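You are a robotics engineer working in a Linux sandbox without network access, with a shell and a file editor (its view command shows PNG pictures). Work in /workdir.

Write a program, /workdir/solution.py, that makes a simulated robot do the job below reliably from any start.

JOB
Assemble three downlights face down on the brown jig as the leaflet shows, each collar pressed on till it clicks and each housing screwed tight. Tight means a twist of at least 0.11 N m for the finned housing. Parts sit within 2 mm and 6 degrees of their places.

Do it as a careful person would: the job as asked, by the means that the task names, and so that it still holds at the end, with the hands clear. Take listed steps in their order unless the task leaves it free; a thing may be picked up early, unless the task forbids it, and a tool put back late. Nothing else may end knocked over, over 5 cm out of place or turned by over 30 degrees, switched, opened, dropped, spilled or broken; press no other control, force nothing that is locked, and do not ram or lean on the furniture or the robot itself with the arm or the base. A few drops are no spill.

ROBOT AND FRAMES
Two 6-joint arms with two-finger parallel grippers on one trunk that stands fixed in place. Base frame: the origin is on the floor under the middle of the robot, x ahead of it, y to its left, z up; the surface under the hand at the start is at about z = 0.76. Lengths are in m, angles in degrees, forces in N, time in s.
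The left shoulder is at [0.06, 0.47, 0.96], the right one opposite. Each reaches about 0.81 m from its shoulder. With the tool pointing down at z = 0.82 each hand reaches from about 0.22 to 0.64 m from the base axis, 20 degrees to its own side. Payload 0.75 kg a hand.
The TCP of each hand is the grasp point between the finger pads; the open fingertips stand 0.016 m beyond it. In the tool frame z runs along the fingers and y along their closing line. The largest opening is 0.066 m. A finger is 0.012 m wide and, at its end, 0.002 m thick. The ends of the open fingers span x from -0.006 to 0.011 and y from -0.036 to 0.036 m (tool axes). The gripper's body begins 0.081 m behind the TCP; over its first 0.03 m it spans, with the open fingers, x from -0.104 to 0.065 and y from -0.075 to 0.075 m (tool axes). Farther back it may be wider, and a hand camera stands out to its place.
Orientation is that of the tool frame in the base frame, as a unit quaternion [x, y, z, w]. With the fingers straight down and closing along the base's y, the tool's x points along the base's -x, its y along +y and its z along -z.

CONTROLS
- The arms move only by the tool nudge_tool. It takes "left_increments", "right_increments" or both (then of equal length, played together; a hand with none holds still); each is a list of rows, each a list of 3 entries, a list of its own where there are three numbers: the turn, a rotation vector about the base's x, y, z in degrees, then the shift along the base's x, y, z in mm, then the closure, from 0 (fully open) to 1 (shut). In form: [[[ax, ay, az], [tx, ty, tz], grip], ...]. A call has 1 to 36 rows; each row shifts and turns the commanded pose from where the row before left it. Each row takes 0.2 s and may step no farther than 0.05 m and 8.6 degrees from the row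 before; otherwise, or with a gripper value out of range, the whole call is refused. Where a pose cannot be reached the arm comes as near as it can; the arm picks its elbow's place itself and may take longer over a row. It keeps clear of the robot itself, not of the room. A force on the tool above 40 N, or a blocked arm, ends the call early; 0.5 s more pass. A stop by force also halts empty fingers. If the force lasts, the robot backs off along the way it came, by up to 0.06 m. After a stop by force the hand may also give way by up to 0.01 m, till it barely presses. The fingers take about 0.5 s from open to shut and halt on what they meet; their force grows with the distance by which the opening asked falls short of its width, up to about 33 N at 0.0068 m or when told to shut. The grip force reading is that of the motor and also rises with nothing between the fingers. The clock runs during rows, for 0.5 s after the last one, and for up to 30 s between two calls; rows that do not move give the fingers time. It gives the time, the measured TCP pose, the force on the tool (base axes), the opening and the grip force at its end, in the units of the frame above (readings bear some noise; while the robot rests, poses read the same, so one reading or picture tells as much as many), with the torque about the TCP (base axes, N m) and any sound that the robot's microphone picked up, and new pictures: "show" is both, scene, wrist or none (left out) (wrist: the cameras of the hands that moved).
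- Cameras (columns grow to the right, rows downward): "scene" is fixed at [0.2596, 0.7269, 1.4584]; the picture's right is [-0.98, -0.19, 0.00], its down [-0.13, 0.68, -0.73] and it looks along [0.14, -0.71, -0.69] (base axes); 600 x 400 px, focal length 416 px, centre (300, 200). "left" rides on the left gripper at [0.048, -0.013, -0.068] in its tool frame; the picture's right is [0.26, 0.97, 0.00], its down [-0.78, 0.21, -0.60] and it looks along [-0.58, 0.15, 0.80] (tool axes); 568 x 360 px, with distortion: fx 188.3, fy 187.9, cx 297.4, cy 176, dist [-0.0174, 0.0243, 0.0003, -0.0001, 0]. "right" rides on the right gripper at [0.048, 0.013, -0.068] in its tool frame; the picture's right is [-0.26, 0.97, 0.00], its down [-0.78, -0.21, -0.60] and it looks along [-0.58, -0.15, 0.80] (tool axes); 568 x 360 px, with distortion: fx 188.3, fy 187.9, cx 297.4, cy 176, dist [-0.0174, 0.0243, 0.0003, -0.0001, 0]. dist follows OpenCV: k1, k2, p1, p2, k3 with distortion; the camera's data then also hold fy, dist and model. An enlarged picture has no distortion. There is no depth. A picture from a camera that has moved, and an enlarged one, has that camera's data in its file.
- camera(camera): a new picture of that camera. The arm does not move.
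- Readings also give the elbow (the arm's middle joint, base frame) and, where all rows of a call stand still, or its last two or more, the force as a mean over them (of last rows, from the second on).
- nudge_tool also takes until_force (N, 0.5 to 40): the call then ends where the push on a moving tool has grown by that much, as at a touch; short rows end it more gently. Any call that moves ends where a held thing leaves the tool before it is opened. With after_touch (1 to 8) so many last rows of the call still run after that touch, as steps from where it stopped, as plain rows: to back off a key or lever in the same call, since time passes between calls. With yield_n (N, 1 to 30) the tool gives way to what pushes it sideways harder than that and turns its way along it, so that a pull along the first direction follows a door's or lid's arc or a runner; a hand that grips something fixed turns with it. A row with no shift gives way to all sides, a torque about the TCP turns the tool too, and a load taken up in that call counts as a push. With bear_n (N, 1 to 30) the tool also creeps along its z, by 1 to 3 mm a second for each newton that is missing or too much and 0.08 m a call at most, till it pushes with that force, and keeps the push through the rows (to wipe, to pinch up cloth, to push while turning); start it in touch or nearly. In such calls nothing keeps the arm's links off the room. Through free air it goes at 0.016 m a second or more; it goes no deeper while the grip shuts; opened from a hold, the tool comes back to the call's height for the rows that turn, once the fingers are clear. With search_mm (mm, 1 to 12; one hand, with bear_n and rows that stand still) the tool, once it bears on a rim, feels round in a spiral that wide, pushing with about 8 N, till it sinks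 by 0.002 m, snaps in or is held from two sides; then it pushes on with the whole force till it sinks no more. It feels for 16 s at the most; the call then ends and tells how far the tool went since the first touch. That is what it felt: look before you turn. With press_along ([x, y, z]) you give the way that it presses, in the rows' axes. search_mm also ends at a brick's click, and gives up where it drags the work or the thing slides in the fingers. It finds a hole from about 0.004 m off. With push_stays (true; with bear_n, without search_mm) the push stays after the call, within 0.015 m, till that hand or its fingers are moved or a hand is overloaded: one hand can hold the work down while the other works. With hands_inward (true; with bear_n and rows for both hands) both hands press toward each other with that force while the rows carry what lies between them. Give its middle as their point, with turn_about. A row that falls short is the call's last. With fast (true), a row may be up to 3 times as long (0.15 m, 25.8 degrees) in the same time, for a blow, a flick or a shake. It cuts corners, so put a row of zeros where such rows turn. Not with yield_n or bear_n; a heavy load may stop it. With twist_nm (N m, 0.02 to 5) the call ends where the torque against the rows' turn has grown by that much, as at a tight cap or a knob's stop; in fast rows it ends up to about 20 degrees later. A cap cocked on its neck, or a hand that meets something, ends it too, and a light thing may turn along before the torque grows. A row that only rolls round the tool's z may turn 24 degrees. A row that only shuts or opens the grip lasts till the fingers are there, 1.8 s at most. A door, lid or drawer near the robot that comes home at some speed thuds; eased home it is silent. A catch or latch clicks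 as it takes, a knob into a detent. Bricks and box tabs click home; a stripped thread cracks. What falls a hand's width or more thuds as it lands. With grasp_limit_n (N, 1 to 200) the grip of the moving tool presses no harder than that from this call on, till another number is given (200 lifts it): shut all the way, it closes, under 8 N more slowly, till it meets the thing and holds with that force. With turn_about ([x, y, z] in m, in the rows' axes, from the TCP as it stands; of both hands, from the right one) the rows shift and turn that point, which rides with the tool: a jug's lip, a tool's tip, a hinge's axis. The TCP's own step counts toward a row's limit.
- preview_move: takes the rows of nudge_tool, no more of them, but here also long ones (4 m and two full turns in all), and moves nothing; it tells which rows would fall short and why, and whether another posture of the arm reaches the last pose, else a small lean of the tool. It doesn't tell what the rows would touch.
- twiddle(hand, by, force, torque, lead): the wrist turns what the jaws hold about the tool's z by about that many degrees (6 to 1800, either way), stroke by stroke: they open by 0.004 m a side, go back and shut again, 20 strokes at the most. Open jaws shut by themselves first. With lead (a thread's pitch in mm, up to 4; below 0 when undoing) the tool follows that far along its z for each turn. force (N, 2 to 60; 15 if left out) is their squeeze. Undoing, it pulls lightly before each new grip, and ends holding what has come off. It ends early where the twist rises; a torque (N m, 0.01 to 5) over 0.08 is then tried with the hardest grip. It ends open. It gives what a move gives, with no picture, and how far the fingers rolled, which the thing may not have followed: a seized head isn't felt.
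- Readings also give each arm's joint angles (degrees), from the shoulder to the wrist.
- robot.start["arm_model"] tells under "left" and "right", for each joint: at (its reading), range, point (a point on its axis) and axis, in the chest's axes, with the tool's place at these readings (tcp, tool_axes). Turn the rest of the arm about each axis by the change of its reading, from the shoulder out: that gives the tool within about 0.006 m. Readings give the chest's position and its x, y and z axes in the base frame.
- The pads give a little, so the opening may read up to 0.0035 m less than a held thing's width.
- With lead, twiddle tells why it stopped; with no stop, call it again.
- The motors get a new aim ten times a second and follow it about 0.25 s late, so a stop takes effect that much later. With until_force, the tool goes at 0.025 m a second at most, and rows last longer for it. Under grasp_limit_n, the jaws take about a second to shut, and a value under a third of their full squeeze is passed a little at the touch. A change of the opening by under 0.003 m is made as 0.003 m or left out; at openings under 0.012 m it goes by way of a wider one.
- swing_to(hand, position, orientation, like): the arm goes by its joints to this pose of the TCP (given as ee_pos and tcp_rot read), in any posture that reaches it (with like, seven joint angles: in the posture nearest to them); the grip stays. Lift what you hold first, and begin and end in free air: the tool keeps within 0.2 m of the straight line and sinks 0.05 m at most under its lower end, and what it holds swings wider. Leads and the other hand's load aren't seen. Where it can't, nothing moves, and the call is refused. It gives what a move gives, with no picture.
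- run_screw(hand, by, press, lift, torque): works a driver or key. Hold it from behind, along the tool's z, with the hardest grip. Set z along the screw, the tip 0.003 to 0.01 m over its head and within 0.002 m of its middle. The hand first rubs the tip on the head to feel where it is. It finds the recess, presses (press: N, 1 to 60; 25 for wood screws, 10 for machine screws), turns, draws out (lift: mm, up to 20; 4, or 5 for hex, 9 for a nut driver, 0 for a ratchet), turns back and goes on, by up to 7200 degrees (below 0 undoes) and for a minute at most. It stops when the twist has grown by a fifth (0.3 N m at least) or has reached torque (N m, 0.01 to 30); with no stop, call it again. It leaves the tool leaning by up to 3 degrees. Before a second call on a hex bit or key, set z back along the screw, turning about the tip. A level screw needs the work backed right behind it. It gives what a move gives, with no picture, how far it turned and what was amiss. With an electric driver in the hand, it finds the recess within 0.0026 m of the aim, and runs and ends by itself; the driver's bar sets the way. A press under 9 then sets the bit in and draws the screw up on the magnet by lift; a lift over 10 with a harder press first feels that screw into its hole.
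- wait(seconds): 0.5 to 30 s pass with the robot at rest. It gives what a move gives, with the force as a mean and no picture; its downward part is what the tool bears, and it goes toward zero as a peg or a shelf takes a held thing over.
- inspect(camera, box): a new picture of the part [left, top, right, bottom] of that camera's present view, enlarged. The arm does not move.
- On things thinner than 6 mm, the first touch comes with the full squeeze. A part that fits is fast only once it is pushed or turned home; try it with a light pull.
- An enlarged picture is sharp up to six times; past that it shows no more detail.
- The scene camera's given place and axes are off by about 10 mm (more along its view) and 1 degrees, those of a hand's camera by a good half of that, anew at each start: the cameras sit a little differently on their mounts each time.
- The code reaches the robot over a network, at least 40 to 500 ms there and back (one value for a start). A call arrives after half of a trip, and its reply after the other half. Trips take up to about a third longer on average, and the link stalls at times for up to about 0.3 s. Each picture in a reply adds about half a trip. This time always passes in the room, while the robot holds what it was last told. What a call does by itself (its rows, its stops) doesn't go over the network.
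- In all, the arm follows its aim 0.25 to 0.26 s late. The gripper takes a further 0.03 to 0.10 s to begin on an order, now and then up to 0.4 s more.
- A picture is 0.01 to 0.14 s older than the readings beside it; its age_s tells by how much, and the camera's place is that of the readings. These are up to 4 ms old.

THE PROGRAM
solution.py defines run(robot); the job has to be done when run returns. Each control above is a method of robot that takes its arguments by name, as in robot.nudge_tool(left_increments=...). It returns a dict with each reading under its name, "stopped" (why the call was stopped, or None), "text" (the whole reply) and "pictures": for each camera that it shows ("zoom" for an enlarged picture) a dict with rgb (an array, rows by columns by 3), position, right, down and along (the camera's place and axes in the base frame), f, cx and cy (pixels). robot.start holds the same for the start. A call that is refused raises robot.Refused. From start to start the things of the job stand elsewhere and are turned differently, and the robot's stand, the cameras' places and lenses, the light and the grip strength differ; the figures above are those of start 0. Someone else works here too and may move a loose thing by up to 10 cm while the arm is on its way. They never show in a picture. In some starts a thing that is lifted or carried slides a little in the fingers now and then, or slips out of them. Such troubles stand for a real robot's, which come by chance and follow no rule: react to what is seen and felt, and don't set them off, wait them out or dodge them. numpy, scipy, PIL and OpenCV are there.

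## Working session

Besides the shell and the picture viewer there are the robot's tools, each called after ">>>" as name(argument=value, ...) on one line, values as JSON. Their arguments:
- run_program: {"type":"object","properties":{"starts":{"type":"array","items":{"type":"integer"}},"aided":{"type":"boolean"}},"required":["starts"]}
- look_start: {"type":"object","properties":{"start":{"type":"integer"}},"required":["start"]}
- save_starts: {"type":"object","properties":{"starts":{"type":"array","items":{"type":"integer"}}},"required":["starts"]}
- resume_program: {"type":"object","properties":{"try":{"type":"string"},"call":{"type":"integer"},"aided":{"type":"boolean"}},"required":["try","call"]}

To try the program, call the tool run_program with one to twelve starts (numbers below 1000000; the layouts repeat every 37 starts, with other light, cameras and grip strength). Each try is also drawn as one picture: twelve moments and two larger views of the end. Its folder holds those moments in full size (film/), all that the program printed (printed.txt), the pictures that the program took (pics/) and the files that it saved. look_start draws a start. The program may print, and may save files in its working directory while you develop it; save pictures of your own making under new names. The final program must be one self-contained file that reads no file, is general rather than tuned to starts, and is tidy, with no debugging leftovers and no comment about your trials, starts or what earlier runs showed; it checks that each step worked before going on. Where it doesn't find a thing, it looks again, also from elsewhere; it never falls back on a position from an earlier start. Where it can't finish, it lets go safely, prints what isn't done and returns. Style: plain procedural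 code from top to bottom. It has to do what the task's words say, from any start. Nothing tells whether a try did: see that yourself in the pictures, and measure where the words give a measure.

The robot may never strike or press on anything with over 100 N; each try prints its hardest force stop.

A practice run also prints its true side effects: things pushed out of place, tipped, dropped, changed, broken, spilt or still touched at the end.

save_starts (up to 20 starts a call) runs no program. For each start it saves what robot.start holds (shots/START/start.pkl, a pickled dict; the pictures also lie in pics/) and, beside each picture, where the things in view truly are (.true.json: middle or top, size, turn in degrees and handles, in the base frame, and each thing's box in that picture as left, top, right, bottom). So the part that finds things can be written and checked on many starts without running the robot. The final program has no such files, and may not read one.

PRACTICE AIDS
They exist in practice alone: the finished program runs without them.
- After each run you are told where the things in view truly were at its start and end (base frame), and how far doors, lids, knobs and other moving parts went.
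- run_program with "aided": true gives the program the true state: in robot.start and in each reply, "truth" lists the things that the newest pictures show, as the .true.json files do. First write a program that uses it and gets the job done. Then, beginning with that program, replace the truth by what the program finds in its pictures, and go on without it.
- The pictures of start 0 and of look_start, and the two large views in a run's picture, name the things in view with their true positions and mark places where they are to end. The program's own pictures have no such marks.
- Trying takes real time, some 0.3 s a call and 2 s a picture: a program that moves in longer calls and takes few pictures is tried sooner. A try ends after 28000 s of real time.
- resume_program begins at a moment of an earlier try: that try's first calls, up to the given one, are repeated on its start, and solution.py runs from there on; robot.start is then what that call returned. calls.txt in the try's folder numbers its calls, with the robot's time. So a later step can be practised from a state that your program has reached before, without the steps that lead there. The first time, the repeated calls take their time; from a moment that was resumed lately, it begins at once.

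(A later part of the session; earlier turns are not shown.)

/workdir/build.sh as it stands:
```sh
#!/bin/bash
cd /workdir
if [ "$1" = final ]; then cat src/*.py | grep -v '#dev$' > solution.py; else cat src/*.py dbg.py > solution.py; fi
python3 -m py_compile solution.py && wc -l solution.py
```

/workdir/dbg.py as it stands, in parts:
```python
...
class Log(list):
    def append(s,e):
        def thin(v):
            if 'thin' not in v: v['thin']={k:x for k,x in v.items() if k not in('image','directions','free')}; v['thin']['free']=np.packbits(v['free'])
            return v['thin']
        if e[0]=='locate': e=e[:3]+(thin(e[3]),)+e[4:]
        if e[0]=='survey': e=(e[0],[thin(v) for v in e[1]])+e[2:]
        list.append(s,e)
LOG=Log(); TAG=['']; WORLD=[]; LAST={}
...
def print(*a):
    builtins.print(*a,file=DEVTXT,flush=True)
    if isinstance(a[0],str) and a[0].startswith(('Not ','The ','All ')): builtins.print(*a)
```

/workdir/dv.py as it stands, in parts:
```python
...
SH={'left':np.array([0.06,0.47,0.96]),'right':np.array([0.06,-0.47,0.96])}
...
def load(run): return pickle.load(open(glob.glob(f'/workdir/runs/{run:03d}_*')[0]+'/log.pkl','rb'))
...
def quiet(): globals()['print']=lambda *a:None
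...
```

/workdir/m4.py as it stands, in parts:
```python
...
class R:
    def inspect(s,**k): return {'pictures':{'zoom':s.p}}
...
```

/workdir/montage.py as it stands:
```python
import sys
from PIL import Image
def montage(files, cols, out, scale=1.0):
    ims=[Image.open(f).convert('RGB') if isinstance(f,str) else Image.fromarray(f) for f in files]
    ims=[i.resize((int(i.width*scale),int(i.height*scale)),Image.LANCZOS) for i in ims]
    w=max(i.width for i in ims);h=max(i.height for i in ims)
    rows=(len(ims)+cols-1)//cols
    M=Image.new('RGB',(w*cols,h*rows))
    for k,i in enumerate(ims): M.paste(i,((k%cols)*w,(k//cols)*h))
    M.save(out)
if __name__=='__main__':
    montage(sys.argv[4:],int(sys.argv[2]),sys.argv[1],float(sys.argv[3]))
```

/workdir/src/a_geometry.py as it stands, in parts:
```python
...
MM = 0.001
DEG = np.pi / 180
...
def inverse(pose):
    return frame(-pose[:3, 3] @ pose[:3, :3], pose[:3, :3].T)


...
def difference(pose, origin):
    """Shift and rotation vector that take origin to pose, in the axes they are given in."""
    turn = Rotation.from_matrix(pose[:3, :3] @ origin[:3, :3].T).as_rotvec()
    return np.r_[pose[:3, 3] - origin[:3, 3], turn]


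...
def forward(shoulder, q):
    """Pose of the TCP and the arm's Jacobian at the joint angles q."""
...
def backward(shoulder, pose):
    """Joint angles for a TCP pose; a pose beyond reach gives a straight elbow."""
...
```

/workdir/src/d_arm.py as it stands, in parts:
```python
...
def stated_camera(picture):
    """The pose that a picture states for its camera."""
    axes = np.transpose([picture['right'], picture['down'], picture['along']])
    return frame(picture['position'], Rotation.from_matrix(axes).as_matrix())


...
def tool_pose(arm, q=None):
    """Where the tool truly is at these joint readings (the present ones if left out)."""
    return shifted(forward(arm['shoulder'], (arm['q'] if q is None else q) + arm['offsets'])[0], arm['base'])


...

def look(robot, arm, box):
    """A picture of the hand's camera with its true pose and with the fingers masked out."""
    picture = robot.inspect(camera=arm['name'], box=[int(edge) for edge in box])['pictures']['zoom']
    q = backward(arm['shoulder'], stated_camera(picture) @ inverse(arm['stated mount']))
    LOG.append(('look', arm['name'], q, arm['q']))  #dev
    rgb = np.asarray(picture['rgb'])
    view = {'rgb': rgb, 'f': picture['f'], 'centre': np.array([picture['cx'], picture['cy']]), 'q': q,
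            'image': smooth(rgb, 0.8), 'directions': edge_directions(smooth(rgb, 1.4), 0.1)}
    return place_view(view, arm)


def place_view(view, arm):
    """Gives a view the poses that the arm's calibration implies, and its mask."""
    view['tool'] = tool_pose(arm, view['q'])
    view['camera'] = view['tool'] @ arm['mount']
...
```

```bash
cd /workdir && cat src/i_run.py dbg.py st.py lv.py dv.py
```

```text
# ---------------------------------------------------------------- the job

FASTENINGS = {'collar': press_home, 'housing': screw_tight}


def take(robot, world, part, carry):
    """Fetches a part for a carry that has been planned; tells whether it is in the fingers."""
    print(part['kind'], part['pose'][:3, 3], carry['arm']['name'], round(carry['cost'], 1), np.round([carry['heading'] / DEG, carry['end heading'] / DEG, carry['lean'] / DEG]), carry['place'], CLOCK())  #dev
    take_arm(robot, world, carry['arm']['side'])
    held = fetch(robot, world, part, carry)
    part['carries'] += held
    return held


def set_aside(robot, world, part):
    """Moves a loose part to a roomy place."""
    for _ in range(3):
        if part['pose'] is None and not search(robot, world, part):
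            return
        carry = plan_carry(world, part)
        if carry['cost'] >= BLOCKED:
            return
        if take(robot, world, part, carry):
            return set_down(robot, world, carry)


def clear_the_way(robot, world, kind):
    """Before a step, moves the parts that it would shut in, and those that are in the way of its own."""
    built = [{'kind': kind, 'pose': seat_pose(world, kind, station), 'station': station} for station in (-1, 0, 1)]
    later = {**world, 'parts': world['parts'] + built}
    for part in loose_parts(world):
        if part['pose'] is None or awkwardness(later, part) < HARD:
            continue
        for _ in range(2):
            neighbour = part['pose'] is not None and worst_neighbour(world, part)
            if neighbour:
                set_aside(robot, world, neighbour)
        if part['pose'] is not None and awkwardness(later, part) > max(HARD, awkwardness(world, part) + 3):
            set_aside(robot, world, part)


def fit_one(robot, world, kind, stations):
    """Fits one part of a kind at one of these stations; returns that station, or None if it didn't work out."""
    loose = [part for part in world['parts'] if part['kind'] == kind and part['station'] is None]
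    for _ in range(14):
        if all(part['pose'] is None for part in loose) and not search(robot, world, loose[0]):
            return None
        plans = [(plan_carry(world, part, station), part, station)
                 for part in loose if part['pose'] is not None for station in stations]
        carry, part, station = min(plans, key=lambda plan: plan[0]['cost'])
        if carry['cost'] >= BLOCKED:
            print('The plan is blocked', kind, carry['cost'])  #dev
            return None
        arm, loose = carry['arm'], [part]
        if not take(robot, world, part, carry):
            continue
        if carry['place'] is not None:
            set_down(robot, world, carry)
            continue
        if not insert(robot, world, carry, station):
            if still_held(arm):
                put_away(robot, world, arm)
            continue
        let_go(robot, arm)
        stations = [station]
        if not is_seated(robot, world, arm, part, station):
            continue
        part['station'], part['pose'] = station, frame(seat_pose(world, kind, station)[:3, 3], levelled(part['pose'])[:3, :3])
        if kind not in FASTENINGS or FASTENINGS[kind](robot, world, part):
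            return station
        print('The fastening failed', kind)  #dev
        part['station'] = None
    return None


def assemble(robot, world):
    arms = world['arms']
    for arm in arms.values():
        relax(robot, arm)
    for side in (1, -1):
        world['jig'] = calibrate(robot, take_arm(robot, world, side), world['jig'])
        if world['jig'] is None:
            return
    views = look_over(robot, world, table_grid(world))
    LOG.append(('survey', views, world['jig'], {k: dict(a) for k, a in arms.items()}))  #dev
    world['leaflet'] = find_leaflet(world, views)
    find_parts(world, views)
    for part in world['parts']:
        if part['pose'] is None and not search(robot, world, part):
            break
    for kind in PARTS:
        clear_the_way(robot, world, kind)
        stations = [0, 1, -1]
        while stations:
            station = fit_one(robot, world, kind, stations[:1] if kind == 'housing' else stations)
            if station is None:
                return
            stations.remove(station)


def withdraw(robot, world):
    """Puts down whatever is still held, and takes both hands clear."""
    for arm in sorted(world['arms'].values(), key=lambda arm: arm['parked']):
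        if still_held(arm):
            put_away(robot, world, arm)
        park(robot, arm)


def report(world):
    for kind in PARTS:
        missing = sum(part['kind'] == kind and part['station'] is None for part in world['parts'])
        if missing:
            print(f'Not done: {missing} of 3 of the kind "{kind}" not fitted.')
    if all(part['station'] is not None for part in world['parts']):
        print('All three downlights are assembled.')


def run(robot):
    robot = Spy(robot)  #dev
    middle = np.array([0.45, 0.0, TABLE])
    world = {'arms': {1: new_arm(robot.start, 'left'), -1: new_arm(robot.start, 'right')}, 'jig': None, 'poor views': [],
             'parts': [{'kind': kind, 'pose': None, 'last seen': middle, 'station': None, 'carries': 0, 'guesses': 0}
                       for kind in PARTS for _ in range(3)]}
    WORLD.append(world)  #dev
    for stage in (assemble, withdraw):
        try:
            stage(robot, world)
        except robot.Refused as refusal:
            print('The robot refused a call:', refusal)
        finally:  #dev
            save()  #dev
    report(world)

import pickle,time
class Log(list):
    def append(s,e):
        def thin(v):
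            if 'thin' not in v: v['thin']={k:x for k,x in v.items() if k not in('image','directions','free')}; v['thin']['free']=np.packbits(v['free'])
            return v['thin']
        if e[0]=='locate': e=e[:3]+(thin(e[3]),)+e[4:]
        if e[0]=='survey': e=(e[0],[thin(v) for v in e[1]])+e[2:]
        list.append(s,e)
LOG=Log(); TAG=['']; WORLD=[]; LAST={}
np.set_printoptions(precision=2,suppress=True,linewidth=200)
def slim(x,memo):
    if isinstance(x,dict):
        if id(x) not in memo:
            memo[id(x)]={}; memo[id(x)].update({k:slim(v,memo) for k,v in x.items() if k not in('image','directions','solid')})
        return memo[id(x)]
    if isinstance(x,(list,tuple)): return [slim(v,memo) for v in x]
    return x
def save(): pickle.dump(slim(list(LOG)+[('world',WORLD[0])],{}),open('log.pkl','wb'))
class Spy:
    def __init__(s,r): s.r=r; s.start=r.start; s.Refused=r.Refused; LAST['robot']=r; LAST['n']=0
    def __getattr__(s,n):
        def f(**k):
            r=getattr(s.r,n)(**k); LAST['n']+=1
            if 'clock' in r: LAST['clock']=r['clock']
            if n=='inspect' and 'truth' in r: LOG.append(('truth',r['truth']))
            if 'truth' in r: LAST['truth']=r['truth']
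            for l in r.get('text','').split('\n'):
                if l.startswith('heard'): print('   HEARD',l)
            return r
        return f
def CLOCK(): return f"t={LAST.get('clock')} call={LAST['n']} cpu={time.process_time():.0f}"
def TRUTH(pose):
    if 'truth' not in LAST: return ''
    T=LAST['truth']; T=T['things'] if isinstance(T,dict) else T
    b=np.mean([a['base'] for a in WORLD[0]['arms'].values()],0); p=pose[:3,3]-b
    return ' '.join(f"{t['name'].split()[-1][:3]}({t['centre'][0]*1e3:.0f},{t['centre'][1]*1e3:.0f},{t['foot_top_z'][0]*1e3-760:.0f}-{t['foot_top_z'][1]*1e3-760:.0f},t{t['tilt']}"+(f",y{t['yaw']:.0f})" if t['name'][0] in 'tf' else ')') for t in sorted(T,key=lambda t:t['centre'][2]) if np.hypot(t['centre'][0]-p[0],t['centre'][1]-p[1])<0.03)
DEVTXT=open('dev.txt','w'); import builtins
def print(*a):
    builtins.print(*a,file=DEVTXT,flush=True)
    if isinstance(a[0],str) and a[0].startswith(('Not ','The ','All ')): builtins.print(*a)
"""st.py run: compact digest of dev.txt"""
import re,glob,sys,numpy as np
def vec(s): return np.array([float(x) for x in s.split()])
for f in sorted(glob.glob(f'runs/{int(sys.argv[1]):03d}_*/dev.txt')):
    out=[]; odd=[]; found=[]
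    for l in open(f):
        m=re.match(r'(ring|bowl|lens|collar|led|housing) \[.*?\] (\w+) (\S+) \[(.*?)\] (\S+)',l)
        if m: out.append(f" {m[1][:3]}:{m[2][0]}{vec(m[4])[2]:.0f}"+('' if m[5]=='None' else '>')); last=l
        elif l.startswith('found'): found.append(float(l.split()[2]))
        elif l.startswith('   down'): out[-1]+='d'
        elif l.startswith('   miss'): out[-1]+='m'
        elif 'POOR' in l: out[-1]+='P'
        elif 'LOOSE' in l: out[-1]+='L'
        elif l.startswith('   press'): out[-1]+='p'
        elif l.startswith('   tight'): out[-1]+='T'+l.split()[2]
        elif l.startswith('   after'):
            o=float(re.search(r'off (\S+)',l)[1])
            if o>1.0: out[-1]+=f'[{o}]'
        elif l.startswith('The') or 'REFUSED' in l or 'Not' in l: out[-1:]=[(out[-1] if out else '')+' !'+l.strip()[:40]+'!']
        elif 'STOPPED' in l and 'torque' not in l and 'twist' not in l and 'left the tool' not in l: out[-1:]=[(out[-1] if out else '')+' S:'+l.strip()[8:70]]
        elif 'HEARD' in l and not re.search('snap|click',l): out[-1]+=' H:'+l.strip()[12:50]
    print(f.split('/')[1],f'found {len(found)}',''.join(out),last.split()[-1])
"""view logged fits: lv.py run start kind tag[,tag] [first] [n]"""
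from dv import *
def entries(run,s):
    L=loads(run,s); out=[]; T=None
    for e in L:
        if e[0]=='truth': T=e[1]
        if e[0]=='locate': out.append(dict(tag=e[1],kind=e[2],view=e[3],guess=e[4],slack=e[5],others=e[6],fit=e[7],truth=T,run=run,s=s))
    return out
def show(E,cols=4,scale=0.75,overlay=True,out='v/a.png',pose=lambda e:e['fit']['pose']):
    ims=[]
    for e in E:
        v=e['view']; P=pose(e)
        pts=visible_edges(v,SHAPES[e['kind']],P)[0] if overlay else np.zeros((0,3))
        im=draw(v,[(apply(P,pts),(255,0,0))] if len(pts) else [],1)
        im=np.ascontiguousarray(im[::-1,::-1])
        cv2.putText(im,f"{e['tag']} {e['kind']} {e['fit']['share']:.2f}",(5,20),0,0.6,(255,255,0),2); ims.append(im)
    montage(ims,cols,out,scale)
if __name__=='__main__':
    a=sys.argv
    E=[e for e in entries(int(a[1]),int(a[2])) if e['kind']==a[3] and e['tag'] in a[4].split(',')]
    print(len(E)); f=int(a[5]) if len(a)>5 else 0; n=int(a[6]) if len(a)>6 else 12; st=int(a[7]) if len(a)>7 else 1
    show(E[f::st][:n],3,1.0)
"""dev helpers: loads the src pieces into one namespace"""
import glob,pickle,json,sys,os
exec(''.join(open(f).read() for f in sorted(glob.glob('/workdir/src/*.py'))))
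from montage import montage
np.set_printoptions(precision=3,suppress=True,linewidth=200)
def truth(s):
    seen={}
    for f in glob.glob(f'/workdir/shots/{s%37}/pics/*.true.json'):
        for t in json.load(open(f))['things']: seen[(t['name'],tuple(t['centre']))]=t
    return list(seen.values())
exec(open('/workdir/cal15.py').read().split('def qof')[0]); CELL=0.2e-3
SH={'left':np.array([0.06,0.47,0.96]),'right':np.array([0.06,-0.47,0.96])}
def nominal(h):
    s=1 if h=='right' else -1
    R=np.array([[-0.25624*s,0.96661,0],[-0.77551,-0.20571*s,-0.59689],[-0.577,-0.15279*s,0.80233]]).T
    return frame([0.0475,0.0126*s,-0.06885 if s>0 else -0.06735],Rotation.from_matrix(R).as_matrix())
def oldview(shot,mask=True):
    tag,h,p,cmd,r=shot; c=CAL[h]
    C=frame(p['position'],Rotation.from_matrix(np.array([p['right'],p['down'],p['along']]).T).as_matrix()); M=nominal(h)
    q=backward(SH[h],C@inverse(M)); T=shifted(forward(SH[h],q+c[:6])[0],c[12:])
    M=frame(M[:3,3]+c[6:9],cv2.Rodrigues(c[9:12])[0]@M[:3,:3])
    free=np.zeros(p['rgb'].shape[:2],'u1'); free[3:-3,3:-3]=1
    im=smooth(p['rgb'],0.8)
    return dict(rgb=p['rgb'],f=p['f'],centre=np.array([p['cx'],p['cy']]),camera=T@M,tool=T,mount=M,free=free,image=im,directions=edge_directions(smooth(p['rgb'],1.5),0.12),width=r[h+'_width'],tag=tag,hand=h)
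def draw(view,items,scale=2):
    im=cv2.resize(view['rgb'],None,fx=scale,fy=scale,interpolation=cv2.INTER_CUBIC)
    for P,col in items:
        for u,v in project(view,P)[0]:
            if abs(u)<2000 and abs(v)<2000: cv2.circle(im,(int((u+.5)*scale*16-8),int((v+.5)*scale*16-8)),14,col,-1,cv2.LINE_AA,4)
    return im
def maskfingers(v):
    for side in (-1,1):
        px=project(v,apply(v['tool']@frame([0,0.0013,0]),finger_corners(v['width'],side)))[0]
        hull=cv2.convexHull(np.clip(px,-2e4,2e4).astype(np.int32)); cv2.fillConvexPoly(v['free'],hull,0); cv2.polylines(v['free'],[hull],True,0,int(v['f']*0.02))
    return v
LOG=[]
def fat(v):
    v['image']=smooth(v['rgb'],0.8); v['directions']=edge_directions(smooth(v['rgb'],1.4),0.1); return v
def load(run): return pickle.load(open(glob.glob(f'/workdir/runs/{run:03d}_*')[0]+'/log.pkl','rb'))
def loads(run,s):
    L=pickle.load(open(f'/workdir/runs/{run:03d}_start{s}/log.pkl','rb'))
    for v in [e[3] for e in L if e[0]=='locate']+[v for e in L if e[0]=='survey' for v in e[1]]:
        if v['free'].ndim==1: h,w=v['rgb'].shape[:2]; v['free']=np.unpackbits(v['free'])[:h*w].reshape(h,w)
    return L

TAG=['']; CLOCK=lambda:''; TRUTH=lambda p:''

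def quiet(): globals()['print']=lambda *a:None
def things(T): return T['things'] if isinstance(T,dict) else T
```

```bash
cd /workdir && cat > k1.py <<'EOF'
from dv import *
quiet()
import builtins
rows=[]
for s in (16,19,38,50,53,44):
    L=pickle.load(open(f'runs/038_start{s}/log.pkl','rb'))
    prev=None
    for e in L:
        if e[0]=='follow': prev=e
        if e[0]=='look':
            h=e[1]
            a=forward(SH[h],np.array(e[2]))[0]; b=forward(SH[h],np.array(e[3]))[0]
            d=difference(a,b)/np.repeat([MM,DEG],3)
            rows.append((s,prev[7],prev[8],np.linalg.norm(d[:3]),d,(np.array(e[2])-np.array(e[3]))/DEG))
n=np.array([r[3] for r in rows])
builtins.print(len(n),np.percentile(n,[50,75,90,95,99,100]))
import collections
by=collections.defaultdict(list)
for r in rows: by[(r[1],r[2])].append(r[3])
for k,v in by.items(): builtins.print(k,len(v),np.percentile(v,[50,90,100]).round(2))
for r in sorted(rows,key=lambda r:-r[3])[:15]: builtins.print(r[0],r[1],r[2],r[4].round(1),r[5].round(2))
EOF
python3 k1.py
```

```text
1080 [0.437 0.571 0.718 0.806 0.996 2.558]
('calibrate', 689) 14 [0.41 0.51 0.74]
('calibrate', 706) 108 [0.54 0.86 1.5 ]
('go_high', 535) 144 [0.36 0.57 0.83]
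('travel', 1053) 191 [0.44 0.73 1.52]
('fetch', 1168) 141 [0.4  0.69 0.93]
('travel', 1052) 130 [0.44 0.69 1.04]
('insert', 1279) 108 [0.45 0.71 2.56]
('insert', 1285) 113 [0.42 0.66 2.22]
('rise_clear', 1130) 126 [0.47 0.79 2.01]
('insert', 1295) 5 [0.51 0.79 0.95]
44 insert 1279 [-0.2 -0.5 -2.5 -0.5  0.2 -0.1] [ 0.06  0.38 -0.43 -0.36  0.51  0.25]
44 insert 1285 [ 0.4  0.6 -2.1  0.2 -0.  -0.1] [ 0.02  0.2   0.    0.14 -0.1   0.06]
53 rise_clear 1130 [ 0.7 -0.2  1.9 -0.1 -0.2 -0. ] [ 0.02 -0.1  -0.17  0.05  0.07  0.03]
16 rise_clear 1130 [ 0.  -0.5  1.5 -0.1 -0.1 -0.1] [-0.04 -0.1  -0.1   0.01  0.09  0.04]
44 travel 1053 [ 0.2  0.9 -1.2  0.1 -0.1 -0.2] [ 0.02 -0.02  0.28  0.15 -0.22  0.15]
53 calibrate 706 [ 0.8  1.   0.7  0.2 -0.2  0. ] [-0.    0.06 -0.18 -0.01 -0.18  0.04]
53 calibrate 706 [ 0.3  1.1 -0.3 -0.   0.  -0. ] [ 0.12 -0.07  0.18 -0.12 -0.05  0.22]
53 travel 1053 [ 0.5  0.9 -0.5  0.2 -0.2 -0.1] [ 0.09  0.09  0.   -0.   -0.27  0.25]
44 travel 1053 [ 0.8  0.7 -0.   0.1 -0.1  0. ] [ 0.05 -0.01  0.02  0.18  0.07 -0.03]
53 travel 1052 [ 0.8  0.4  0.5  0.  -0.   0. ] [ 0.    0.2  -0.48  0.04  0.22 -0.05]
44 calibrate 706 [ 0.6  0.8 -0.1 -0.  -0.1  0.1] [ 0.03  0.18 -0.3  -0.08  0.1   0.01]
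53 rise_clear 1130 [-0.   0.8  0.6  0.1 -0.   0. ] [ 0.05  0.11 -0.32  0.02  0.14  0.07]
44 insert 1279 [ 0.5  0.9  0.1  0.1 -0.   0. ] [ 0.06 -0.01  0.    0.09  0.08  0.03]
50 travel 1052 [ 0.6  0.3  0.7 -0.  -0.   0. ] [ 0.03  0.14 -0.38 -0.04  0.2   0.04]
16 travel 1053 [-1.  -0.2  0.  -0.   0.1 -0. ] [-0.11 -0.04  0.07 -0.06 -0.   -0.04]
```

```bash
cd /workdir && cat > k2.py <<'EOF'
from dv import *
quiet()
import builtins
for s in (16,19,38,50,53,44):
    L=pickle.load(open(f'runs/038_start{s}/log.pkl','rb'))
    R={'left':[],'right':[]}
    for e in L:
        if e[0]=='look':
            h=e[1]
            a=forward(SH[h],np.array(e[2]))[0]; b=forward(SH[h],np.array(e[3]))[0]
            d=difference(a,b)/np.repeat([MM,DEG],3)
            R[h].append(np.r_[d[:3]@b[:3,:3],d[3:]@b[:3,:3],d[:3]])
    for h in R: builtins.print(s,h,len(R[h]),np.median(R[h],0).round(2),np.std(R[h],0).round(2))
EOF
python3 k2.py; python3 - <<'EOF'
import pickle
d=pickle.load(open('/workdir/shots/0/start.pkl','rb'))
print(d['left_ee_pos'],d['left_tcp_rot'],d['left_joint angles'])
p=d['pictures']['left']; print({k:v for k,v in p.items() if k!='rgb'})
EOF
```

```text
16 left 85 [ 0.18 -0.27  0.02  0.02 -0.02  0.01 -0.32 -0.07 -0.03] [0.2  0.22 0.28 0.03 0.03 0.03 0.28 0.17 0.27]
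16 right 91 [-0.27  0.24  0.11 -0.   -0.01 -0.03 -0.03  0.28 -0.04] [0.25 0.17 0.17 0.03 0.03 0.03 0.28 0.23 0.21]
19 left 94 [ 0.09  0.33 -0.05  0.02 -0.03 -0.02  0.16  0.35  0.05] [0.22 0.16 0.16 0.05 0.03 0.04 0.14 0.17 0.17]
19 right 81 [-0.27  0.05 -0.12 -0.   -0.07 -0.04  0.11  0.22  0.2 ] [0.23 0.16 0.2  0.04 0.04 0.03 0.2  0.2  0.22]
38 left 106 [-0.16  0.06  0.23  0.05 -0.05 -0.04  0.21 -0.1  -0.21] [0.19 0.24 0.14 0.02 0.04 0.03 0.21 0.15 0.14]
38 right 75 [-0.05 -0.13  0.19 -0.05  0.02 -0.    0.14 -0.03 -0.16] [0.2  0.12 0.17 0.04 0.03 0.04 0.17 0.18 0.17]
50 left 71 [ 0.17 -0.34 -0.06  0.09  0.05  0.04 -0.39 -0.1   0.01] [0.16 0.23 0.22 0.03 0.03 0.03 0.19 0.17 0.2 ]
50 right 112 [-0.26  0.11 -0.17  0.04 -0.06 -0.07  0.08  0.21  0.23] [0.23 0.16 0.17 0.03 0.04 0.03 0.21 0.2  0.19]
53 left 85 [ 0.22  0.28 -0.05 -0.01 -0.03  0.02  0.07  0.38  0.01] [0.31 0.2  0.26 0.03 0.04 0.03 0.21 0.26 0.27]
53 right 88 [-0.23  0.04 -0.13 -0.01 -0.03 -0.02  0.09  0.18  0.18] [0.3  0.16 0.18 0.02 0.04 0.03 0.23 0.23 0.19]
44 left 74 [ 0.14  0.57  0.07 -0.11  0.02  0.04  0.25  0.51 -0.08] [0.21 0.21 0.31 0.04 0.04 0.04 0.18 0.19 0.33]
44 right 118 [-0.12  0.21  0.2   0.05  0.01 -0.07  0.01  0.27 -0.12] [0.29 0.15 0.23 0.05 0.06 0.04 0.21 0.2  0.27]
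[0.3656, 0.2024, 1.0158] [0.002, 1.0, 0.006, -0.005] [41.3, 10.0, 0.0, 85.6, -0.1, 85.3, 41.0]
{'position': array([0.3182, 0.1887, 1.0838]), 'right': array([-0.2533,  0.9673,  0.013 ]), 'down': array([0.7818, 0.1967, 0.5916]), 'along': array([ 0.5697,  0.1601, -0.8061]), 'f': 188.3, 'cx': 297.4, 'cy': 176.0, 'fy': 187.9, 'dist': array([-0.0174,  0.0243,  0.0003, -0.0001,  0.    ]), 'model': 'radial', 'age_s': 0.037}
```

```bash
cd /workdir && cp -r src old/src_038 && python3 - <<'EOF'
import re
p='src/d_arm.py'; s=open(p).read()
old=s[s.index('def look(robot, arm, box):'):s.index("    rgb = np.asarray(picture['rgb'])")]
new='''def look(robot, arm, box):
    """A picture of the hand's camera with its true pose and with the fingers masked out.

    It is taken anew while the arm is still coming to rest.
    """
    for _ in range(3):
        before = tool_pose(arm)
        picture = robot.inspect(camera=arm['name'], box=[int(edge) for edge in box])['pictures']['zoom']
        LOG.append(('look', arm['name'], backward(arm['shoulder'], stated_camera(picture) @ inverse(arm['stated mount'])), arm['q']))  #dev
        arm['q'] = backward(arm['shoulder'], stated_camera(picture) @ inverse(arm['stated mount']))
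        if np.linalg.norm((tool_pose(arm) - before)[:3, 3]) < 1.3 * MM:
            break
        print('   settling')  #dev
'''
s=s.replace(old,new).replace("picture['cy']]), 'q': q,","picture['cy']]), 'q': arm['q'],")
open(p,'w').write(s)
EOF
sed -n '/^def look(/,/^def place_view/p' src/d_arm.py; ./build.sh
```

```text
def look(robot, arm, box):
    """A picture of the hand's camera with its true pose and with the fingers masked out.

    It is taken anew while the arm is still coming to rest.
    """
    for _ in range(3):
        before = tool_pose(arm)
        picture = robot.inspect(camera=arm['name'], box=[int(edge) for edge in box])['pictures']['zoom']
        LOG.append(('look', arm['name'], backward(arm['shoulder'], stated_camera(picture) @ inverse(arm['stated mount'])), arm['q']))  #dev
        arm['q'] = backward(arm['shoulder'], stated_camera(picture) @ inverse(arm['stated mount']))
        if np.linalg.norm((tool_pose(arm) - before)[:3, 3]) < 1.3 * MM:
            break
        print('   settling')  #dev
    rgb = np.asarray(picture['rgb'])
    view = {'rgb': rgb, 'f': picture['f'], 'centre': np.array([picture['cx'], picture['cy']]), 'q': arm['q'],
            'image': smooth(rgb, 0.8), 'directions': edge_directions(smooth(rgb, 1.4), 0.1)}
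    return place_view(view, arm)


def place_view(view, arm):
1602 solution.py
```

>>> run_program(starts=[37,39,40,41,42,43], aided=true)

```text
start 37: the program ran to its end; ended at 1471 s after 727 calls; force stops 0; side effects: none; picture: runs/039_start37/film.png
truly, at the start (base frame, m): trim ring middle [0.274, 0.132, 0.766], turned 2.0 degrees; small bowl middle [0.388, 0.307, 0.773], turned 72.0 degrees; spot lens middle [0.248, -0.04, 0.765], turned 70.0 degrees; led module middle [0.393, -0.309, 0.765], turned -129.0 degrees; trim ring middle [0.394, 0.181, 0.766], turned 84.0 degrees; small bowl middle [0.303, 0.323, 0.773], turned -97.0 degrees; spot lens middle [0.356, -0.027, 0.765], turned 72.0 degrees; led module middle [0.556, -0.003, 0.765], turned 162.0 degrees; trim ring middle [0.523, 0.19, 0.766], turned 23.0 degrees; small bowl middle [0.413, 0.399, 0.773], turned 155.0 degrees; led module middle [0.245, -0.182, 0.765], turned 13.0 degrees; small collar middle [0.301, -0.214, 0.771], turned -90.0 degrees; finned housing middle [0.272, -0.425, 0.791], turned -164.0 degrees; small collar middle [0.654, -0.243, 0.771], turned -178.0 degrees; finned housing middle [0.395, -0.432, 0.791], turned -118.0 degrees; small collar middle [0.593, -0.132, 0.771], turned 137.0 degrees
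truly, at the end (base frame, m): trim ring middle [0.47, -0.076, 0.778], turned -89.0 degrees; small bowl middle [0.47, 0.039, 0.788], turned 39.0 degrees; spot lens middle [0.47, -0.076, 0.804], turned 38.0 degrees; led module middle [0.47, -0.075, 0.817], turned -123.0 degrees; trim ring middle [0.47, 0.039, 0.778], turned 91.0 degrees; small bowl middle [0.47, -0.076, 0.788], turned -149.0 degrees; spot lens middle [0.469, -0.19, 0.804], turned 40.0 degrees; led module middle [0.47, 0.04, 0.817], turned -162.0 degrees; trim ring middle [0.47, -0.189, 0.778], turned -89.0 degrees; small bowl middle [0.47, -0.19, 0.788], turned 73.0 degrees; small collar middle [0.47, -0.19, 0.805], turned -112.0 degrees; finned housing middle [0.47, -0.189, 0.806], turned 37.0 degrees; finned housing middle [0.47, 0.039, 0.806], turned 117.0 degrees; finned housing middle [0.47, -0.076, 0.806], turned 164.0 degrees; wide downlight housing middle [0.659, 0.522, 0.777], turned -90.0 degrees
The part is LOST housing 0.0425 [0.31 0.02 0.89] t=1119.1 call=572 cpu=119
All three downlights are assembled.

start 39: the program ran to its end; ended at 1360 s after 692 calls; force stops 0; side effects: none; picture: runs/039_start39/film.png
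truly, at the start (base frame, m): trim ring middle [0.297, 0.233, 0.766], turned -108.0 degrees; small bowl middle [0.378, 0.369, 0.773], turned -54.0 degrees; led module middle [0.353, -0.142, 0.765], turned 145.0 degrees; trim ring middle [0.418, 0.269, 0.766], turned -97.0 degrees; small bowl middle [0.352, 0.452, 0.773], turned -126.0 degrees; led module middle [0.291, -0.459, 0.765], turned -120.0 degrees; trim ring middle [0.528, 0.239, 0.766], turned 177.0 degrees; small bowl middle [0.49, 0.441, 0.773], turned -81.0 degrees; spot lens middle [0.336, -0.07, 0.765], turned 12.0 degrees; led module middle [0.311, 0.037, 0.765], turned -94.0 degrees; small collar middle [0.598, -0.306, 0.771], turned 112.0 degrees; finned housing middle [0.378, -0.314, 0.791], turned -1.0 degrees; small collar middle [0.353, -0.241, 0.771], turned 40.0 degrees; finned housing middle [0.51, -0.368, 0.791], turned -74.0 degrees; small collar middle [0.484, -0.271, 0.771], turned -20.0 degrees; finned housing middle [0.604, -0.223, 0.791], turned -166.0 degrees
truly, at the end (base frame, m): trim ring middle [0.47, 0.091, 0.778], turned -89.0 degrees; small bowl middle [0.47, -0.025, 0.788], turned -124.0 degrees; led module middle [0.47, -0.139, 0.817], turned 133.0 degrees; trim ring middle [0.469, -0.14, 0.778], turned -90.0 degrees; small bowl middle [0.47, 0.09, 0.788], turned -166.0 degrees; trim ring middle [0.47, -0.025, 0.778], turned 91.0 degrees; spot lens middle [0.469, -0.14, 0.804], turned -11.0 degrees; led module middle [0.47, 0.09, 0.817], turned -74.0 degrees; small collar middle [0.47, -0.025, 0.805], turned 123.0 degrees; finned housing middle [0.47, 0.091, 0.806], turned -131.0 degrees; small collar middle [0.47, 0.09, 0.805], turned 60.0 degrees; finned housing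 middle [0.47, -0.025, 0.806], turned 147.0 degrees; small collar middle [0.47, -0.14, 0.805], turned -12.0 degrees; finned housing middle [0.469, -0.14, 0.806], turned 33.0 degrees; wide downlight housing middle [0.659, 0.572, 0.777], turned -90.0 degrees
All three downlights are assembled.

start 40: the program ran to its end; ended at 1391 s after 710 calls; force stops 0; side effects: none; picture: runs/039_start40/film.png
truly, at the start (base frame, m): trim ring middle [0.317, 0.157, 0.766], turned 82.0 degrees; small bowl middle [0.536, 0.165, 0.773], turned -80.0 degrees; led module middle [0.665, -0.129, 0.765], turned -8.0 degrees; trim ring middle [0.33, 0.035, 0.766], turned -166.0 degrees; small bowl middle [0.605, 0.163, 0.773], turned 84.0 degrees; spot lens middle [0.299, -0.225, 0.765], turned 174.0 degrees; led module middle [0.513, -0.297, 0.765], turned 75.0 degrees; trim ring middle [0.573, 0.265, 0.766], turned -173.0 degrees; small bowl middle [0.466, 0.353, 0.773], turned 76.0 degrees; led module middle [0.596, -0.402, 0.765], turned -141.0 degrees; small collar middle [0.327, -0.338, 0.771], turned 119.0 degrees; finned housing middle [0.673, -0.47, 0.791], turned -33.0 degrees; small collar middle [0.64, -0.205, 0.771], turned -4.0 degrees; finned housing middle [0.43, -0.451, 0.791], turned -73.0 degrees; small collar middle [0.394, -0.216, 0.771], turned -23.0 degrees; finned housing middle [0.41, -0.34, 0.791], turned -19.0 degrees
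truly, at the end (base frame, m): trim ring middle [0.52, -0.075, 0.778], turned 90.0 degrees; small bowl middle [0.52, 0.039, 0.788], turned -90.0 degrees; trim ring middle [0.52, -0.191, 0.778], turned -89.0 degrees; small bowl middle [0.52, -0.075, 0.788], turned 32.0 degrees; spot lens middle [0.519, -0.191, 0.804], turned 150.0 degrees; led module middle [0.52, -0.191, 0.817], turned 80.0 degrees; trim ring middle [0.52, 0.039, 0.778], turned 91.0 degrees; small bowl middle [0.52, -0.191, 0.788], turned 3.0 degrees; led module middle [0.521, -0.075, 0.817], turned -111.0 degrees; small collar middle [0.52, -0.075, 0.805], turned 68.0 degrees; finned housing middle [0.52, -0.191, 0.806], turned 178.0 degrees; finned housing middle [0.52, 0.039, 0.806], turned -173.0 degrees; small collar middle [0.52, -0.191, 0.805], turned -37.0 degrees; finned housing middle [0.52, -0.075, 0.806], turned -179.0 degrees; wide downlight housing middle [0.709, 0.522, 0.777], turned -90.0 degrees
All three downlights are assembled.

start 41: the program ran to its end; ended at 1186 s after 662 calls; force stops 0; side effects: none; picture: runs/039_start41/film.png
truly, at the start (base frame, m): trim ring middle [0.334, 0.187, 0.766], turned -79.0 degrees; small bowl middle [0.274, 0.279, 0.773], turned -99.0 degrees; led module middle [0.582, -0.058, 0.765], turned -96.0 degrees; trim ring middle [0.354, -0.053, 0.766], turned 70.0 degrees; small bowl middle [0.45, 0.215, 0.773], turned 48.0 degrees; led module middle [0.322, -0.402, 0.765], turned 86.0 degrees; trim ring middle [0.515, 0.119, 0.766], turned -92.0 degrees; small bowl middle [0.619, 0.331, 0.773], turned 116.0 degrees; spot lens middle [0.51, -0.365, 0.765], turned -138.0 degrees; led module middle [0.257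, -0.073, 0.765], turned 112.0 degrees; small collar middle [0.259, -0.298, 0.771], turned 151.0 degrees; finned housing middle [0.349, -0.244, 0.791], turned 128.0 degrees; small collar middle [0.489, -0.442, 0.771], turned 167.0 degrees; finned housing middle [0.606, -0.442, 0.791], turned 43.0 degrees; small collar middle [0.629, -0.225, 0.771], turned -132.0 degrees; finned housing middle [0.29, -0.513, 0.791], turned -105.0 degrees
truly, at the end (base frame, m): trim ring middle [0.47, -0.24, 0.778], turned -90.0 degrees; small bowl middle [0.47, -0.125, 0.788], turned -142.0 degrees; trim ring middle [0.47, -0.125, 0.778], turned 90.0 degrees; small bowl middle [0.47, -0.24, 0.788], turned -14.0 degrees; trim ring middle [0.47, -0.01, 0.778], turned -90.0 degrees; small bowl middle [0.47, -0.01, 0.788], turned 73.0 degrees; spot lens middle [0.471, -0.126, 0.804], turned -111.0 degrees; led module middle [0.471, -0.125, 0.817], turned 88.0 degrees; finned housing middle [0.47, -0.24, 0.806], turned -61.0 degrees; small collar middle [0.47, -0.125, 0.805], turned -158.0 degrees; finned housing middle [0.47, -0.01, 0.806], turned -88.0 degrees; finned housing middle [0.47, -0.125, 0.806], turned 117.0 degrees; wide downlight housing middle [0.659, 0.472, 0.777], turned -90.0 degrees
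The part is LOST housing 0.0427 [ 0.29 -0.51  0.89] t=715.1 call=441 cpu=100
All three downlights are assembled.

start 42: the program ran to its end; ended at 1386 s after 721 calls; force stops 0; side effects: none; picture: runs/039_start42/film.png
truly, at the start (base frame, m): trim ring middle [0.351, 0.099, 0.766], turned -58.0 degrees; small bowl middle [0.351, 0.314, 0.773], turned -14.0 degrees; spot lens middle [0.381, -0.066, 0.765], turned -168.0 degrees; led module middle [0.411, -0.209, 0.765], turned -65.0 degrees; trim ring middle [0.474, 0.195, 0.766], turned -90.0 degrees; small bowl middle [0.432, 0.381, 0.773], turned 126.0 degrees; led module middle [0.316, -0.353, 0.765], turned -43.0 degrees; trim ring middle [0.586, 0.134, 0.766], turned 109.0 degrees; small bowl middle [0.331, 0.208, 0.773], turned 10.0 degrees; led module middle [0.546, -0.45, 0.765], turned -27.0 degrees; small collar middle [0.42, -0.007, 0.771], turned -86.0 degrees; finned housing middle [0.326, -0.442, 0.791], turned 114.0 degrees; small collar middle [0.65, -0.338, 0.771], turned -45.0 degrees; finned housing middle [0.426, -0.427, 0.791], turned 43.0 degrees; small collar middle [0.58, -0.333, 0.771], turned 147.0 degrees; finned housing middle [0.629, -0.444, 0.791], turned -110.0 degrees
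truly, at the end (base frame, m): trim ring middle [0.52, -0.191, 0.778], turned -91.0 degrees; small bowl middle [0.52, -0.19, 0.788], turned -77.0 degrees; spot lens middle [0.519, -0.191, 0.804], turned 167.0 degrees; trim ring middle [0.52, 0.039, 0.778], turned -90.0 degrees; small bowl middle [0.52, 0.04, 0.788], turned 146.0 degrees; trim ring middle [0.52, -0.075, 0.778], turned 91.0 degrees; small bowl middle [0.52, -0.075, 0.788], turned -21.0 degrees; small collar middle [0.52, -0.075, 0.805], turned -97.0 degrees; finned housing middle [0.52, -0.191, 0.806], turned -48.0 degrees; finned housing middle [0.52, 0.039, 0.806], turned -68.0 degrees; finned housing middle [0.52, -0.075, 0.806], turned 111.0 degrees; wide downlight housing middle [0.709, 0.522, 0.777], turned -90.0 degrees
All three downlights are assembled.

start 43: the program ran to its end; ended at 1308 s after 710 calls; force stops 0; side effects: none; picture: runs/039_start43/film.png
truly, at the start (base frame, m): trim ring middle [0.362, 0.223, 0.766], turned -92.0 degrees; small bowl middle [0.434, 0.025, 0.773], turned 127.0 degrees; led module middle [0.393, -0.226, 0.765], turned 174.0 degrees; trim ring middle [0.45, 0.188, 0.766], turned -92.0 degrees; small bowl middle [0.471, 0.327, 0.773], turned 135.0 degrees; led module middle [0.33, -0.504, 0.765], turned 152.0 degrees; trim ring middle [0.569, 0.138, 0.766], turned -177.0 degrees; led module middle [0.388, -0.467, 0.765], turned -62.0 degrees; small collar middle [0.529, -0.456, 0.771], turned -77.0 degrees; finned housing middle [0.354, -0.348, 0.791], turned -73.0 degrees; small collar middle [0.395, -0.167, 0.771], turned -123.0 degrees; finned housing middle [0.493, -0.373, 0.791], turned -97.0 degrees; small collar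 middle [0.68, -0.362, 0.771], turned 121.0 degrees; finned housing middle [0.669, -0.165, 0.791], turned 4.0 degrees
truly, at the end (base frame, m): trim ring middle [0.52, -0.189, 0.778], turned -89.0 degrees; small bowl middle [0.52, -0.075, 0.788], turned 113.0 degrees; led module middle [0.52, -0.074, 0.817], turned -140.0 degrees; trim ring middle [0.52, 0.039, 0.778], turned -90.0 degrees; trim ring middle [0.52, -0.075, 0.778], turned 89.0 degrees; finned housing middle [0.52, 0.039, 0.806], turned 168.0 degrees; small collar middle [0.52, -0.19, 0.805], turned -135.0 degrees; finned housing middle [0.52, -0.075, 0.806], turned 117.0 degrees; small collar middle [0.52, 0.04, 0.805], turned -172.0 degrees; finned housing middle [0.52, -0.189, 0.806], turned 155.0 degrees
All three downlights are assembled.
```

```bash
cd /workdir && python3 st.py 39; for s in 37 41; do echo; grep -n -B8 -A14 'LOST' runs/039_start$s/dev.txt | cut -c1-220; done; grep -c settling runs/039_*/dev.txt
```

```text
039_start37 found 19  rin:l8d rin:l0> rin:r0d rin:l0> rin:r0d bow:l8d bow:l0> bow:r0d bow:l0> bow:r0d len:r0dL len:r0d len:r0> len:l8d col:r0dp col:r15dp col:r21Lmddp led:r27> led:r0d led:r0md led:l8d hou:r8dT903 hou:r0> hou:l8 !The part is LOST housing 0.0425 [0.31 0.! hou:l8dT907 hou:r0dT907 cpu=124
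039_start39 found 18  rin:l0d rin:l0> rin:r0d rin:l0> rin:r8d bow:l0d bow:l0> bow:r0d bow:l0>m bow:r8d len:r0d len:l0d len:r27dLd col:r0dp col:r8dp col:r0> col:l0mmdp led:r0d led:l0d led:r15d hou:r8dT908 hou:r0> hou:l0dT911 hou:r8mdT903 cpu=124
039_start40 found 18  rin:r0md rin:l15d rin:l0> rin:r8d bow:l15d bow:l0> bow:r0d bow:l21> bow:r8d len:r0dL len:r8d len:l32mLLdLLdLLPdL[4.4] len:l21LmmLd col:r0dp col:r8mdp col:r21> col:l15dp led:r0d led:r8d led:r32d hou:r8dT904 hou:r0> hou:l21mdT906 hou:r15dT904 cpu=140
039_start41 found 19  rin:r0d rin:l15d rin:l0> rin:r0d bow:l0> bow:r0d bow:l0> bow:r0d bow:l21d len:r0d len:r0d len:l21d col:r0dp col:r0dp col:r15ddp led:r0d led:r0d led:r27d hou:r0 !The part is LOST housing 0.0427 [ 0.29 -! hou:r0LdT906 hou:r15dT911 hou:r0dT906 cpu=114
039_start42 found 18  rin:l15d rin:l0> rin:r0d rin:l21> rin:r8d len:r40>m bow:l15d bow:l0> bow:r0d bow:l0> bow:r8d len:r0d len:r15d len:l15d col:r0dp col:r8dp col:r8>m col:l15dp led:r0d led:r8md led:r0> led:l15d hou:r15dT910 hou:r0> hou:l21dT905 hou:r0dT904 cpu=121
039_start43 found 18  rin:l15d rin:l0> rin:r0d rin:l15>m rin:r8d bow:r15mmmd bow:l15d bow:l0> bow:r0d len:r0d len:r15d len:l15d col:r0dp col:r15dp col:r15>m col:l15dp led:r0d led:r15d led:r0> led:l15d hou:r15LdT904 hou:r0> hou:l15dT909 hou:r32>m hou:r0dT908 cpu=128

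341-   width 0.0529 [-0.26 -0.09 -0.68  0.06  0.09 -0.04]
342-     held  housing 0.94 [ 0.22 -0.45 -0.03 -0.03 -0.18  0.07]
343-   set down [-0.27 -0.17 -0.2 ]
344-housing [0.31 0.02 0.76] left 1.3 [-60. -50.   8.] None t=1099.2 call=563 cpu=118
345-     fetch  housing 0.97 [ 0.52  1.29 -1.09 -0.08 -0.33  0.08]
346-     fetch  housing 0.97 [-0.07  0.12  0.11  0.01 -0.06  0.04]
347-   width 0.0529 [-0.2   0.26 -0.7   0.09 -0.04 -0.08]
348-   STOPPED stopped in row 5 (left hand): the held thing left the tool; the commanded pose is now the measured one
349:The part is LOST housing 0.0425 [0.31 0.02 0.89] t=1119.1 call=572 cpu=119
350-found housing 0.66 [0.32 0.03 0.76]
351-housing [0.32 0.03 0.76] left 1.3 [-60. -50.   8.] None t=1138.7 call=585 cpu=120
352-     fetch  housing 0.97 [-0.24  0.94 -0.93 -0.07 -0.34 -5.33]
353-     fetch  housing 0.96 [ 0.01  0.12 -0.19  0.   -0.03  0.01]
354-   width 0.0525 [-1.31 -0.67  0.6  -0.01 -0.02  0.05]
355-     held  housing 0.93 [ 0.89  0.38  0.09 -0.07  0.01 -0.09]
356-     base  ring 0.79 [ 0.81 -0.38  0.09  0.05  0.02 -0.15]
357-     held  housing 0.96 [ 0.76  0.5  -0.43  0.04 -0.07  0.02]
358-     base  ring 0.97 [ 0.78 -0.02  0.05  0.    0.01 -0.17]
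359-   aim [ 1.2   1.76 12.26]
360-     held  housing 0.96 [ 0.8   0.58 -0.36 -0.03 -0.1   0.02]
361-     base  ring 0.97 [ 0.91  0.15 -0.    0.01  0.01 -0.01]
362-   down [-0.08  0.07 -0.09] off -0.1 rin(471,40,12-25,t0,y90) bow(471,40,15-41,t0) col(471,39,34-57,t0) hou(471,40,19-81,t0,y-63) mod(472,40,52-62,t0)
363-     base  ring 0.99 [ 0.48 -0.19 -0.12 -0.    0.01 -0.11]

281-     base  ring 0.77 [-0.3   1.05 -0.37  0.08  0.02  0.96]
282-     after  led 0.92 [ 0.53  0.36  0.45  0.14 -0.12 -0.  ]
283-   after [0.53 0.36 0.45] off 0.5 rin(470,-9,12-25,t0,y-90) bow(470,-10,15-41,t0) col(470,-10,34-57,t0) mod(471,-9,52-61,t0)
284-housing [ 0.29 -0.51  0.76] right 0.0 [-10.  40.   0.] None t=700.0 call=433 cpu=99
285-     fetch  housing 0.95 [-1.08 -1.76  0.41 -0.17 -0.4   7.53]
286-     fetch  housing 0.97 [-0.15 -0.15  0.02 -0.04 -0.03 -0.03]
287-   width 0.0532 [-0.68 -0.37 -0.44 -0.03  0.19 -0.11]
288-   STOPPED stopped in row 5 (right hand): the held thing left the tool; the commanded pose is now the measured one
289:The part is LOST housing 0.0427 [ 0.29 -0.51  0.89] t=715.1 call=441 cpu=100
290-found housing 0.78 [ 0.29 -0.51  0.76]
291-housing [ 0.29 -0.51  0.76] right 0.0 [-10.  40.   0.] None t=726.2 call=452 cpu=101
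292-     fetch  housing 0.96 [-0.   -0.46  0.51 -0.19 -0.43  1.6 ]
293-     fetch  housing 0.96 [ 0.32  0.   -0.    0.01 -0.01  0.  ]
294-   width 0.0524 [-1.15  0.17 -0.84 -0.14  0.14  0.23]
295-     held  housing 0.76 [-1.83 -0.68 -1.14  0.49 -0.73 -1.23]
296-     held LOOSE housing 0.91 [ 0.3   0.45 -5.26  0.71 -0.44 -1.13]
297-     base  ring 0.86 [ 0.5   0.23  0.1  -0.03  0.03 -0.32]
298-     held  housing 0.92 [-0.01  0.04 -0.06 -0.01  0.12 -0.04]
299-     base  ring 0.96 [ 0.56  0.15 -0.27  0.   -0.   -0.17]
300-   aim [-0.91 -0.67 13.  ]
301-     held  housing 0.93 [-0.14 -0.23  0.03 -0.22  0.29 -0.07]
302-     base  ring 0.92 [ 0.89  0.02 -0.06  0.01  0.   -0.27]
303-   down [-0.07 -0.01 -0.38] off -0.3 rin(471,-125,12-25,t0,y90) bow(471,-125,15-41,t0) len(471,-126,38-49,t0) col(471,-125,34-57,t0) hou(471,-125,19-81,t0,y-62) mod(471,-125,52-62,t0)
runs/039_start37/dev.txt:1
runs/039_start39/dev.txt:0
runs/039_start40/dev.txt:1
runs/039_start41/dev.txt:1
runs/039_start42/dev.txt:0
runs/039_start43/dev.txt:0
```

```bash
cd /workdir && awk '/^lens .* left/{f=1} /^collar/{f=0} f' runs/039_start40/dev.txt | cut -c1-200
```

```text
lens [0.62 0.08 0.76] left 10.2 [-40. -30.  32.] None t=507.2 call=282 cpu=89
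     fetch  lens 0.92 [ 0.36 -0.61  0.55 -0.   -0.13 -0.  ]
     fetch  lens 0.93 [ 0.    0.05 -0.11 -0.01 -0.05 -0.  ]
   miss [-1.05  0.34 -2.07]
   width 0.0252 [-0.39  0.38 -0.44  0.1  -0.15  0.08]
     held  lens 0.83 [ 0.1   0.33  0.6   0.28 -0.5   0.01]
     base  ring 0.87 [-1.07  0.15  0.16 -0.11 -0.09  0.16]
     held  lens 0.61 [-0.    0.11 -0.25  0.08  0.    0.  ]
     held LOOSE lens 0.76 [-0.34  2.94  2.88  1.59 18.05  0.6 ]
     base  ring 0.82 [-0.86 -0.09  0.11 -0.03 -0.11  0.04]
   aim [-1.75  2.82 11.57]
     held  lens 0.5 [ 0.    0.45  0.15  0.89 -0.71  0.03]
     held LOOSE lens 0.66 [ 2.23  1.92 -0.55  4.5   2.66  0.16]
     base  ring 0.72 [-0.94 -0.46 -0.18 -0.07 -0.13  0.07]
   down [3.98 1.14 6.56] off 7.7 rin(520,39,12-25,t0,y90) bow(520,39,15-41,t0) len(521,36,37-58,t17)
     held  lens 0.67 [ 0.24  0.26 -0.25 -0.12  0.01  0.01]
     held LOOSE lens 0.65 [-0.22 -0.39 -0.8  -0.21  2.27  0.14]
     base  ring 0.75 [-1.06 -0.69  0.04 -0.12 -0.09 -0.06]
   aim [ 6.98  0.88 13.45]
     held  lens 0.52 [ 1.13  0.62 -0.42  0.01  0.4  -0.01]
     held LOOSE lens 0.64 [ 5.04  2.89 -6.08  6.75 -4.08  0.18]
     base  ring 0.75 [-0.9  -0.26 -0.24 -0.06 -0.2  -0.14]
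   down [6.34 0.43 2.83] off 4.7 rin(520,39,12-25,t0,y90) bow(520,39,15-42,t1) len(518,33,38-61,t20)
     held  lens 0.6 [-0.32  0.15 -1.03  0.14  0.73  0.19]
     held LOOSE lens 0.68 [-2.76 -5.13 -2.58 -9.07  5.83 -0.1 ]
     base  ring 0.79 [-1.46 -0.53 -0.56 -0.11 -0.07  0.03]
   aim [ 7.99 -4.62 11.16]
     held  lens 0.61 [ 1.24  0.94 -0.12 -0.03  0.3   0.  ]
     held LOOSE lens 0.57 [-0.01  0.53  0.08  0.95 -0.61  0.01]
   POOR view lens 0.61
     base  ring 0.74 [-1.   -0.43 -0.02 -0.07 -0.11 -0.14]
   down [-1.78 -0.57  0.95] off 1.0 rin(520,39,12-25,t0,y90) bow(520,39,15-41,t0) len(511,36,38-61,t21)
     base  ring 0.78 [-1.43 -0.53 -0.49 -0.09 -0.07  0.  ]
     after  lens 0.3 [-0.02 -0.74  0.06 -0.75  1.48 -0.01]
     after LOOSE lens 0.74 [-5.98  2.67  1.78 -0.4  11.21 -0.11]
   after [-5.98  2.67  1.78] off 4.4 rin(520,39,12-25,t0,y90) bow(520,40,15-41,t0) len(513,36,39-54,t11)
lens [0.51 0.05 0.8 ] left 10.8 [-60. -20.  21.] None t=561.9 call=310 cpu=100
     fetch  lens 0.42 [-1.08 -5.31  1.62 -0.32 -0.19  2.99]
     fetch LOOSE lens 0.87 [-0.64 -6.27  1.47 -4.98 -1.68  0.73]
     fetch  lens 0.86 [ 0.09  0.12  0.16 -0.01 -0.01  0.14]
   miss [-1.79  0.77 -3.59]
   miss [ 2.28 -1.62  4.19]
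   width 0.0252 [ 0.64 -1.01 -0.98 -0.01  0.11 -0.11]
     held  lens 0.45 [ 0.39 -1.61  0.25  1.6  -0.07 -0.  ]
     held LOOSE lens 0.85 [ 0.56  0.78  1.91 12.44 -3.96 -0.47]
     base  ring 0.86 [-0.09 -0.56  0.28 -0.02 -0.02  0.18]
     held  lens 0.86 [ 0.07  0.05 -0.47 -0.05 -0.08 -0.  ]
     base  ring 0.83 [-0.46 -0.57 -0.08 -0.02 -0.02  0.18]
   aim [-0.7  -1.33 10.07]
     held  lens 0.85 [ 0.51  0.1  -0.45 -0.14 -0.06  0.  ]
     base  ring 0.85 [-0.1  -0.49  0.17 -0.05 -0.09  0.24]
   down [ 1.   -1.32  1.37] off 1.5 rin(520,39,12-25,t0,y90) bow(521,39,15-42,t1) len(521,38,40-50,t0)
     base  ring 0.85 [-0.63 -0.22  0.36 -0.04  0.01  0.  ]
     after  lens 0.82 [ 0.13  0.11  0.07 -0.07 -0.14  0.  ]
   after [0.13 0.11 0.07] off 0.1 rin(520,40,12-25,t0,y90) bow(520,40,15-41,t0) len(520,40,38-49,t0)
```

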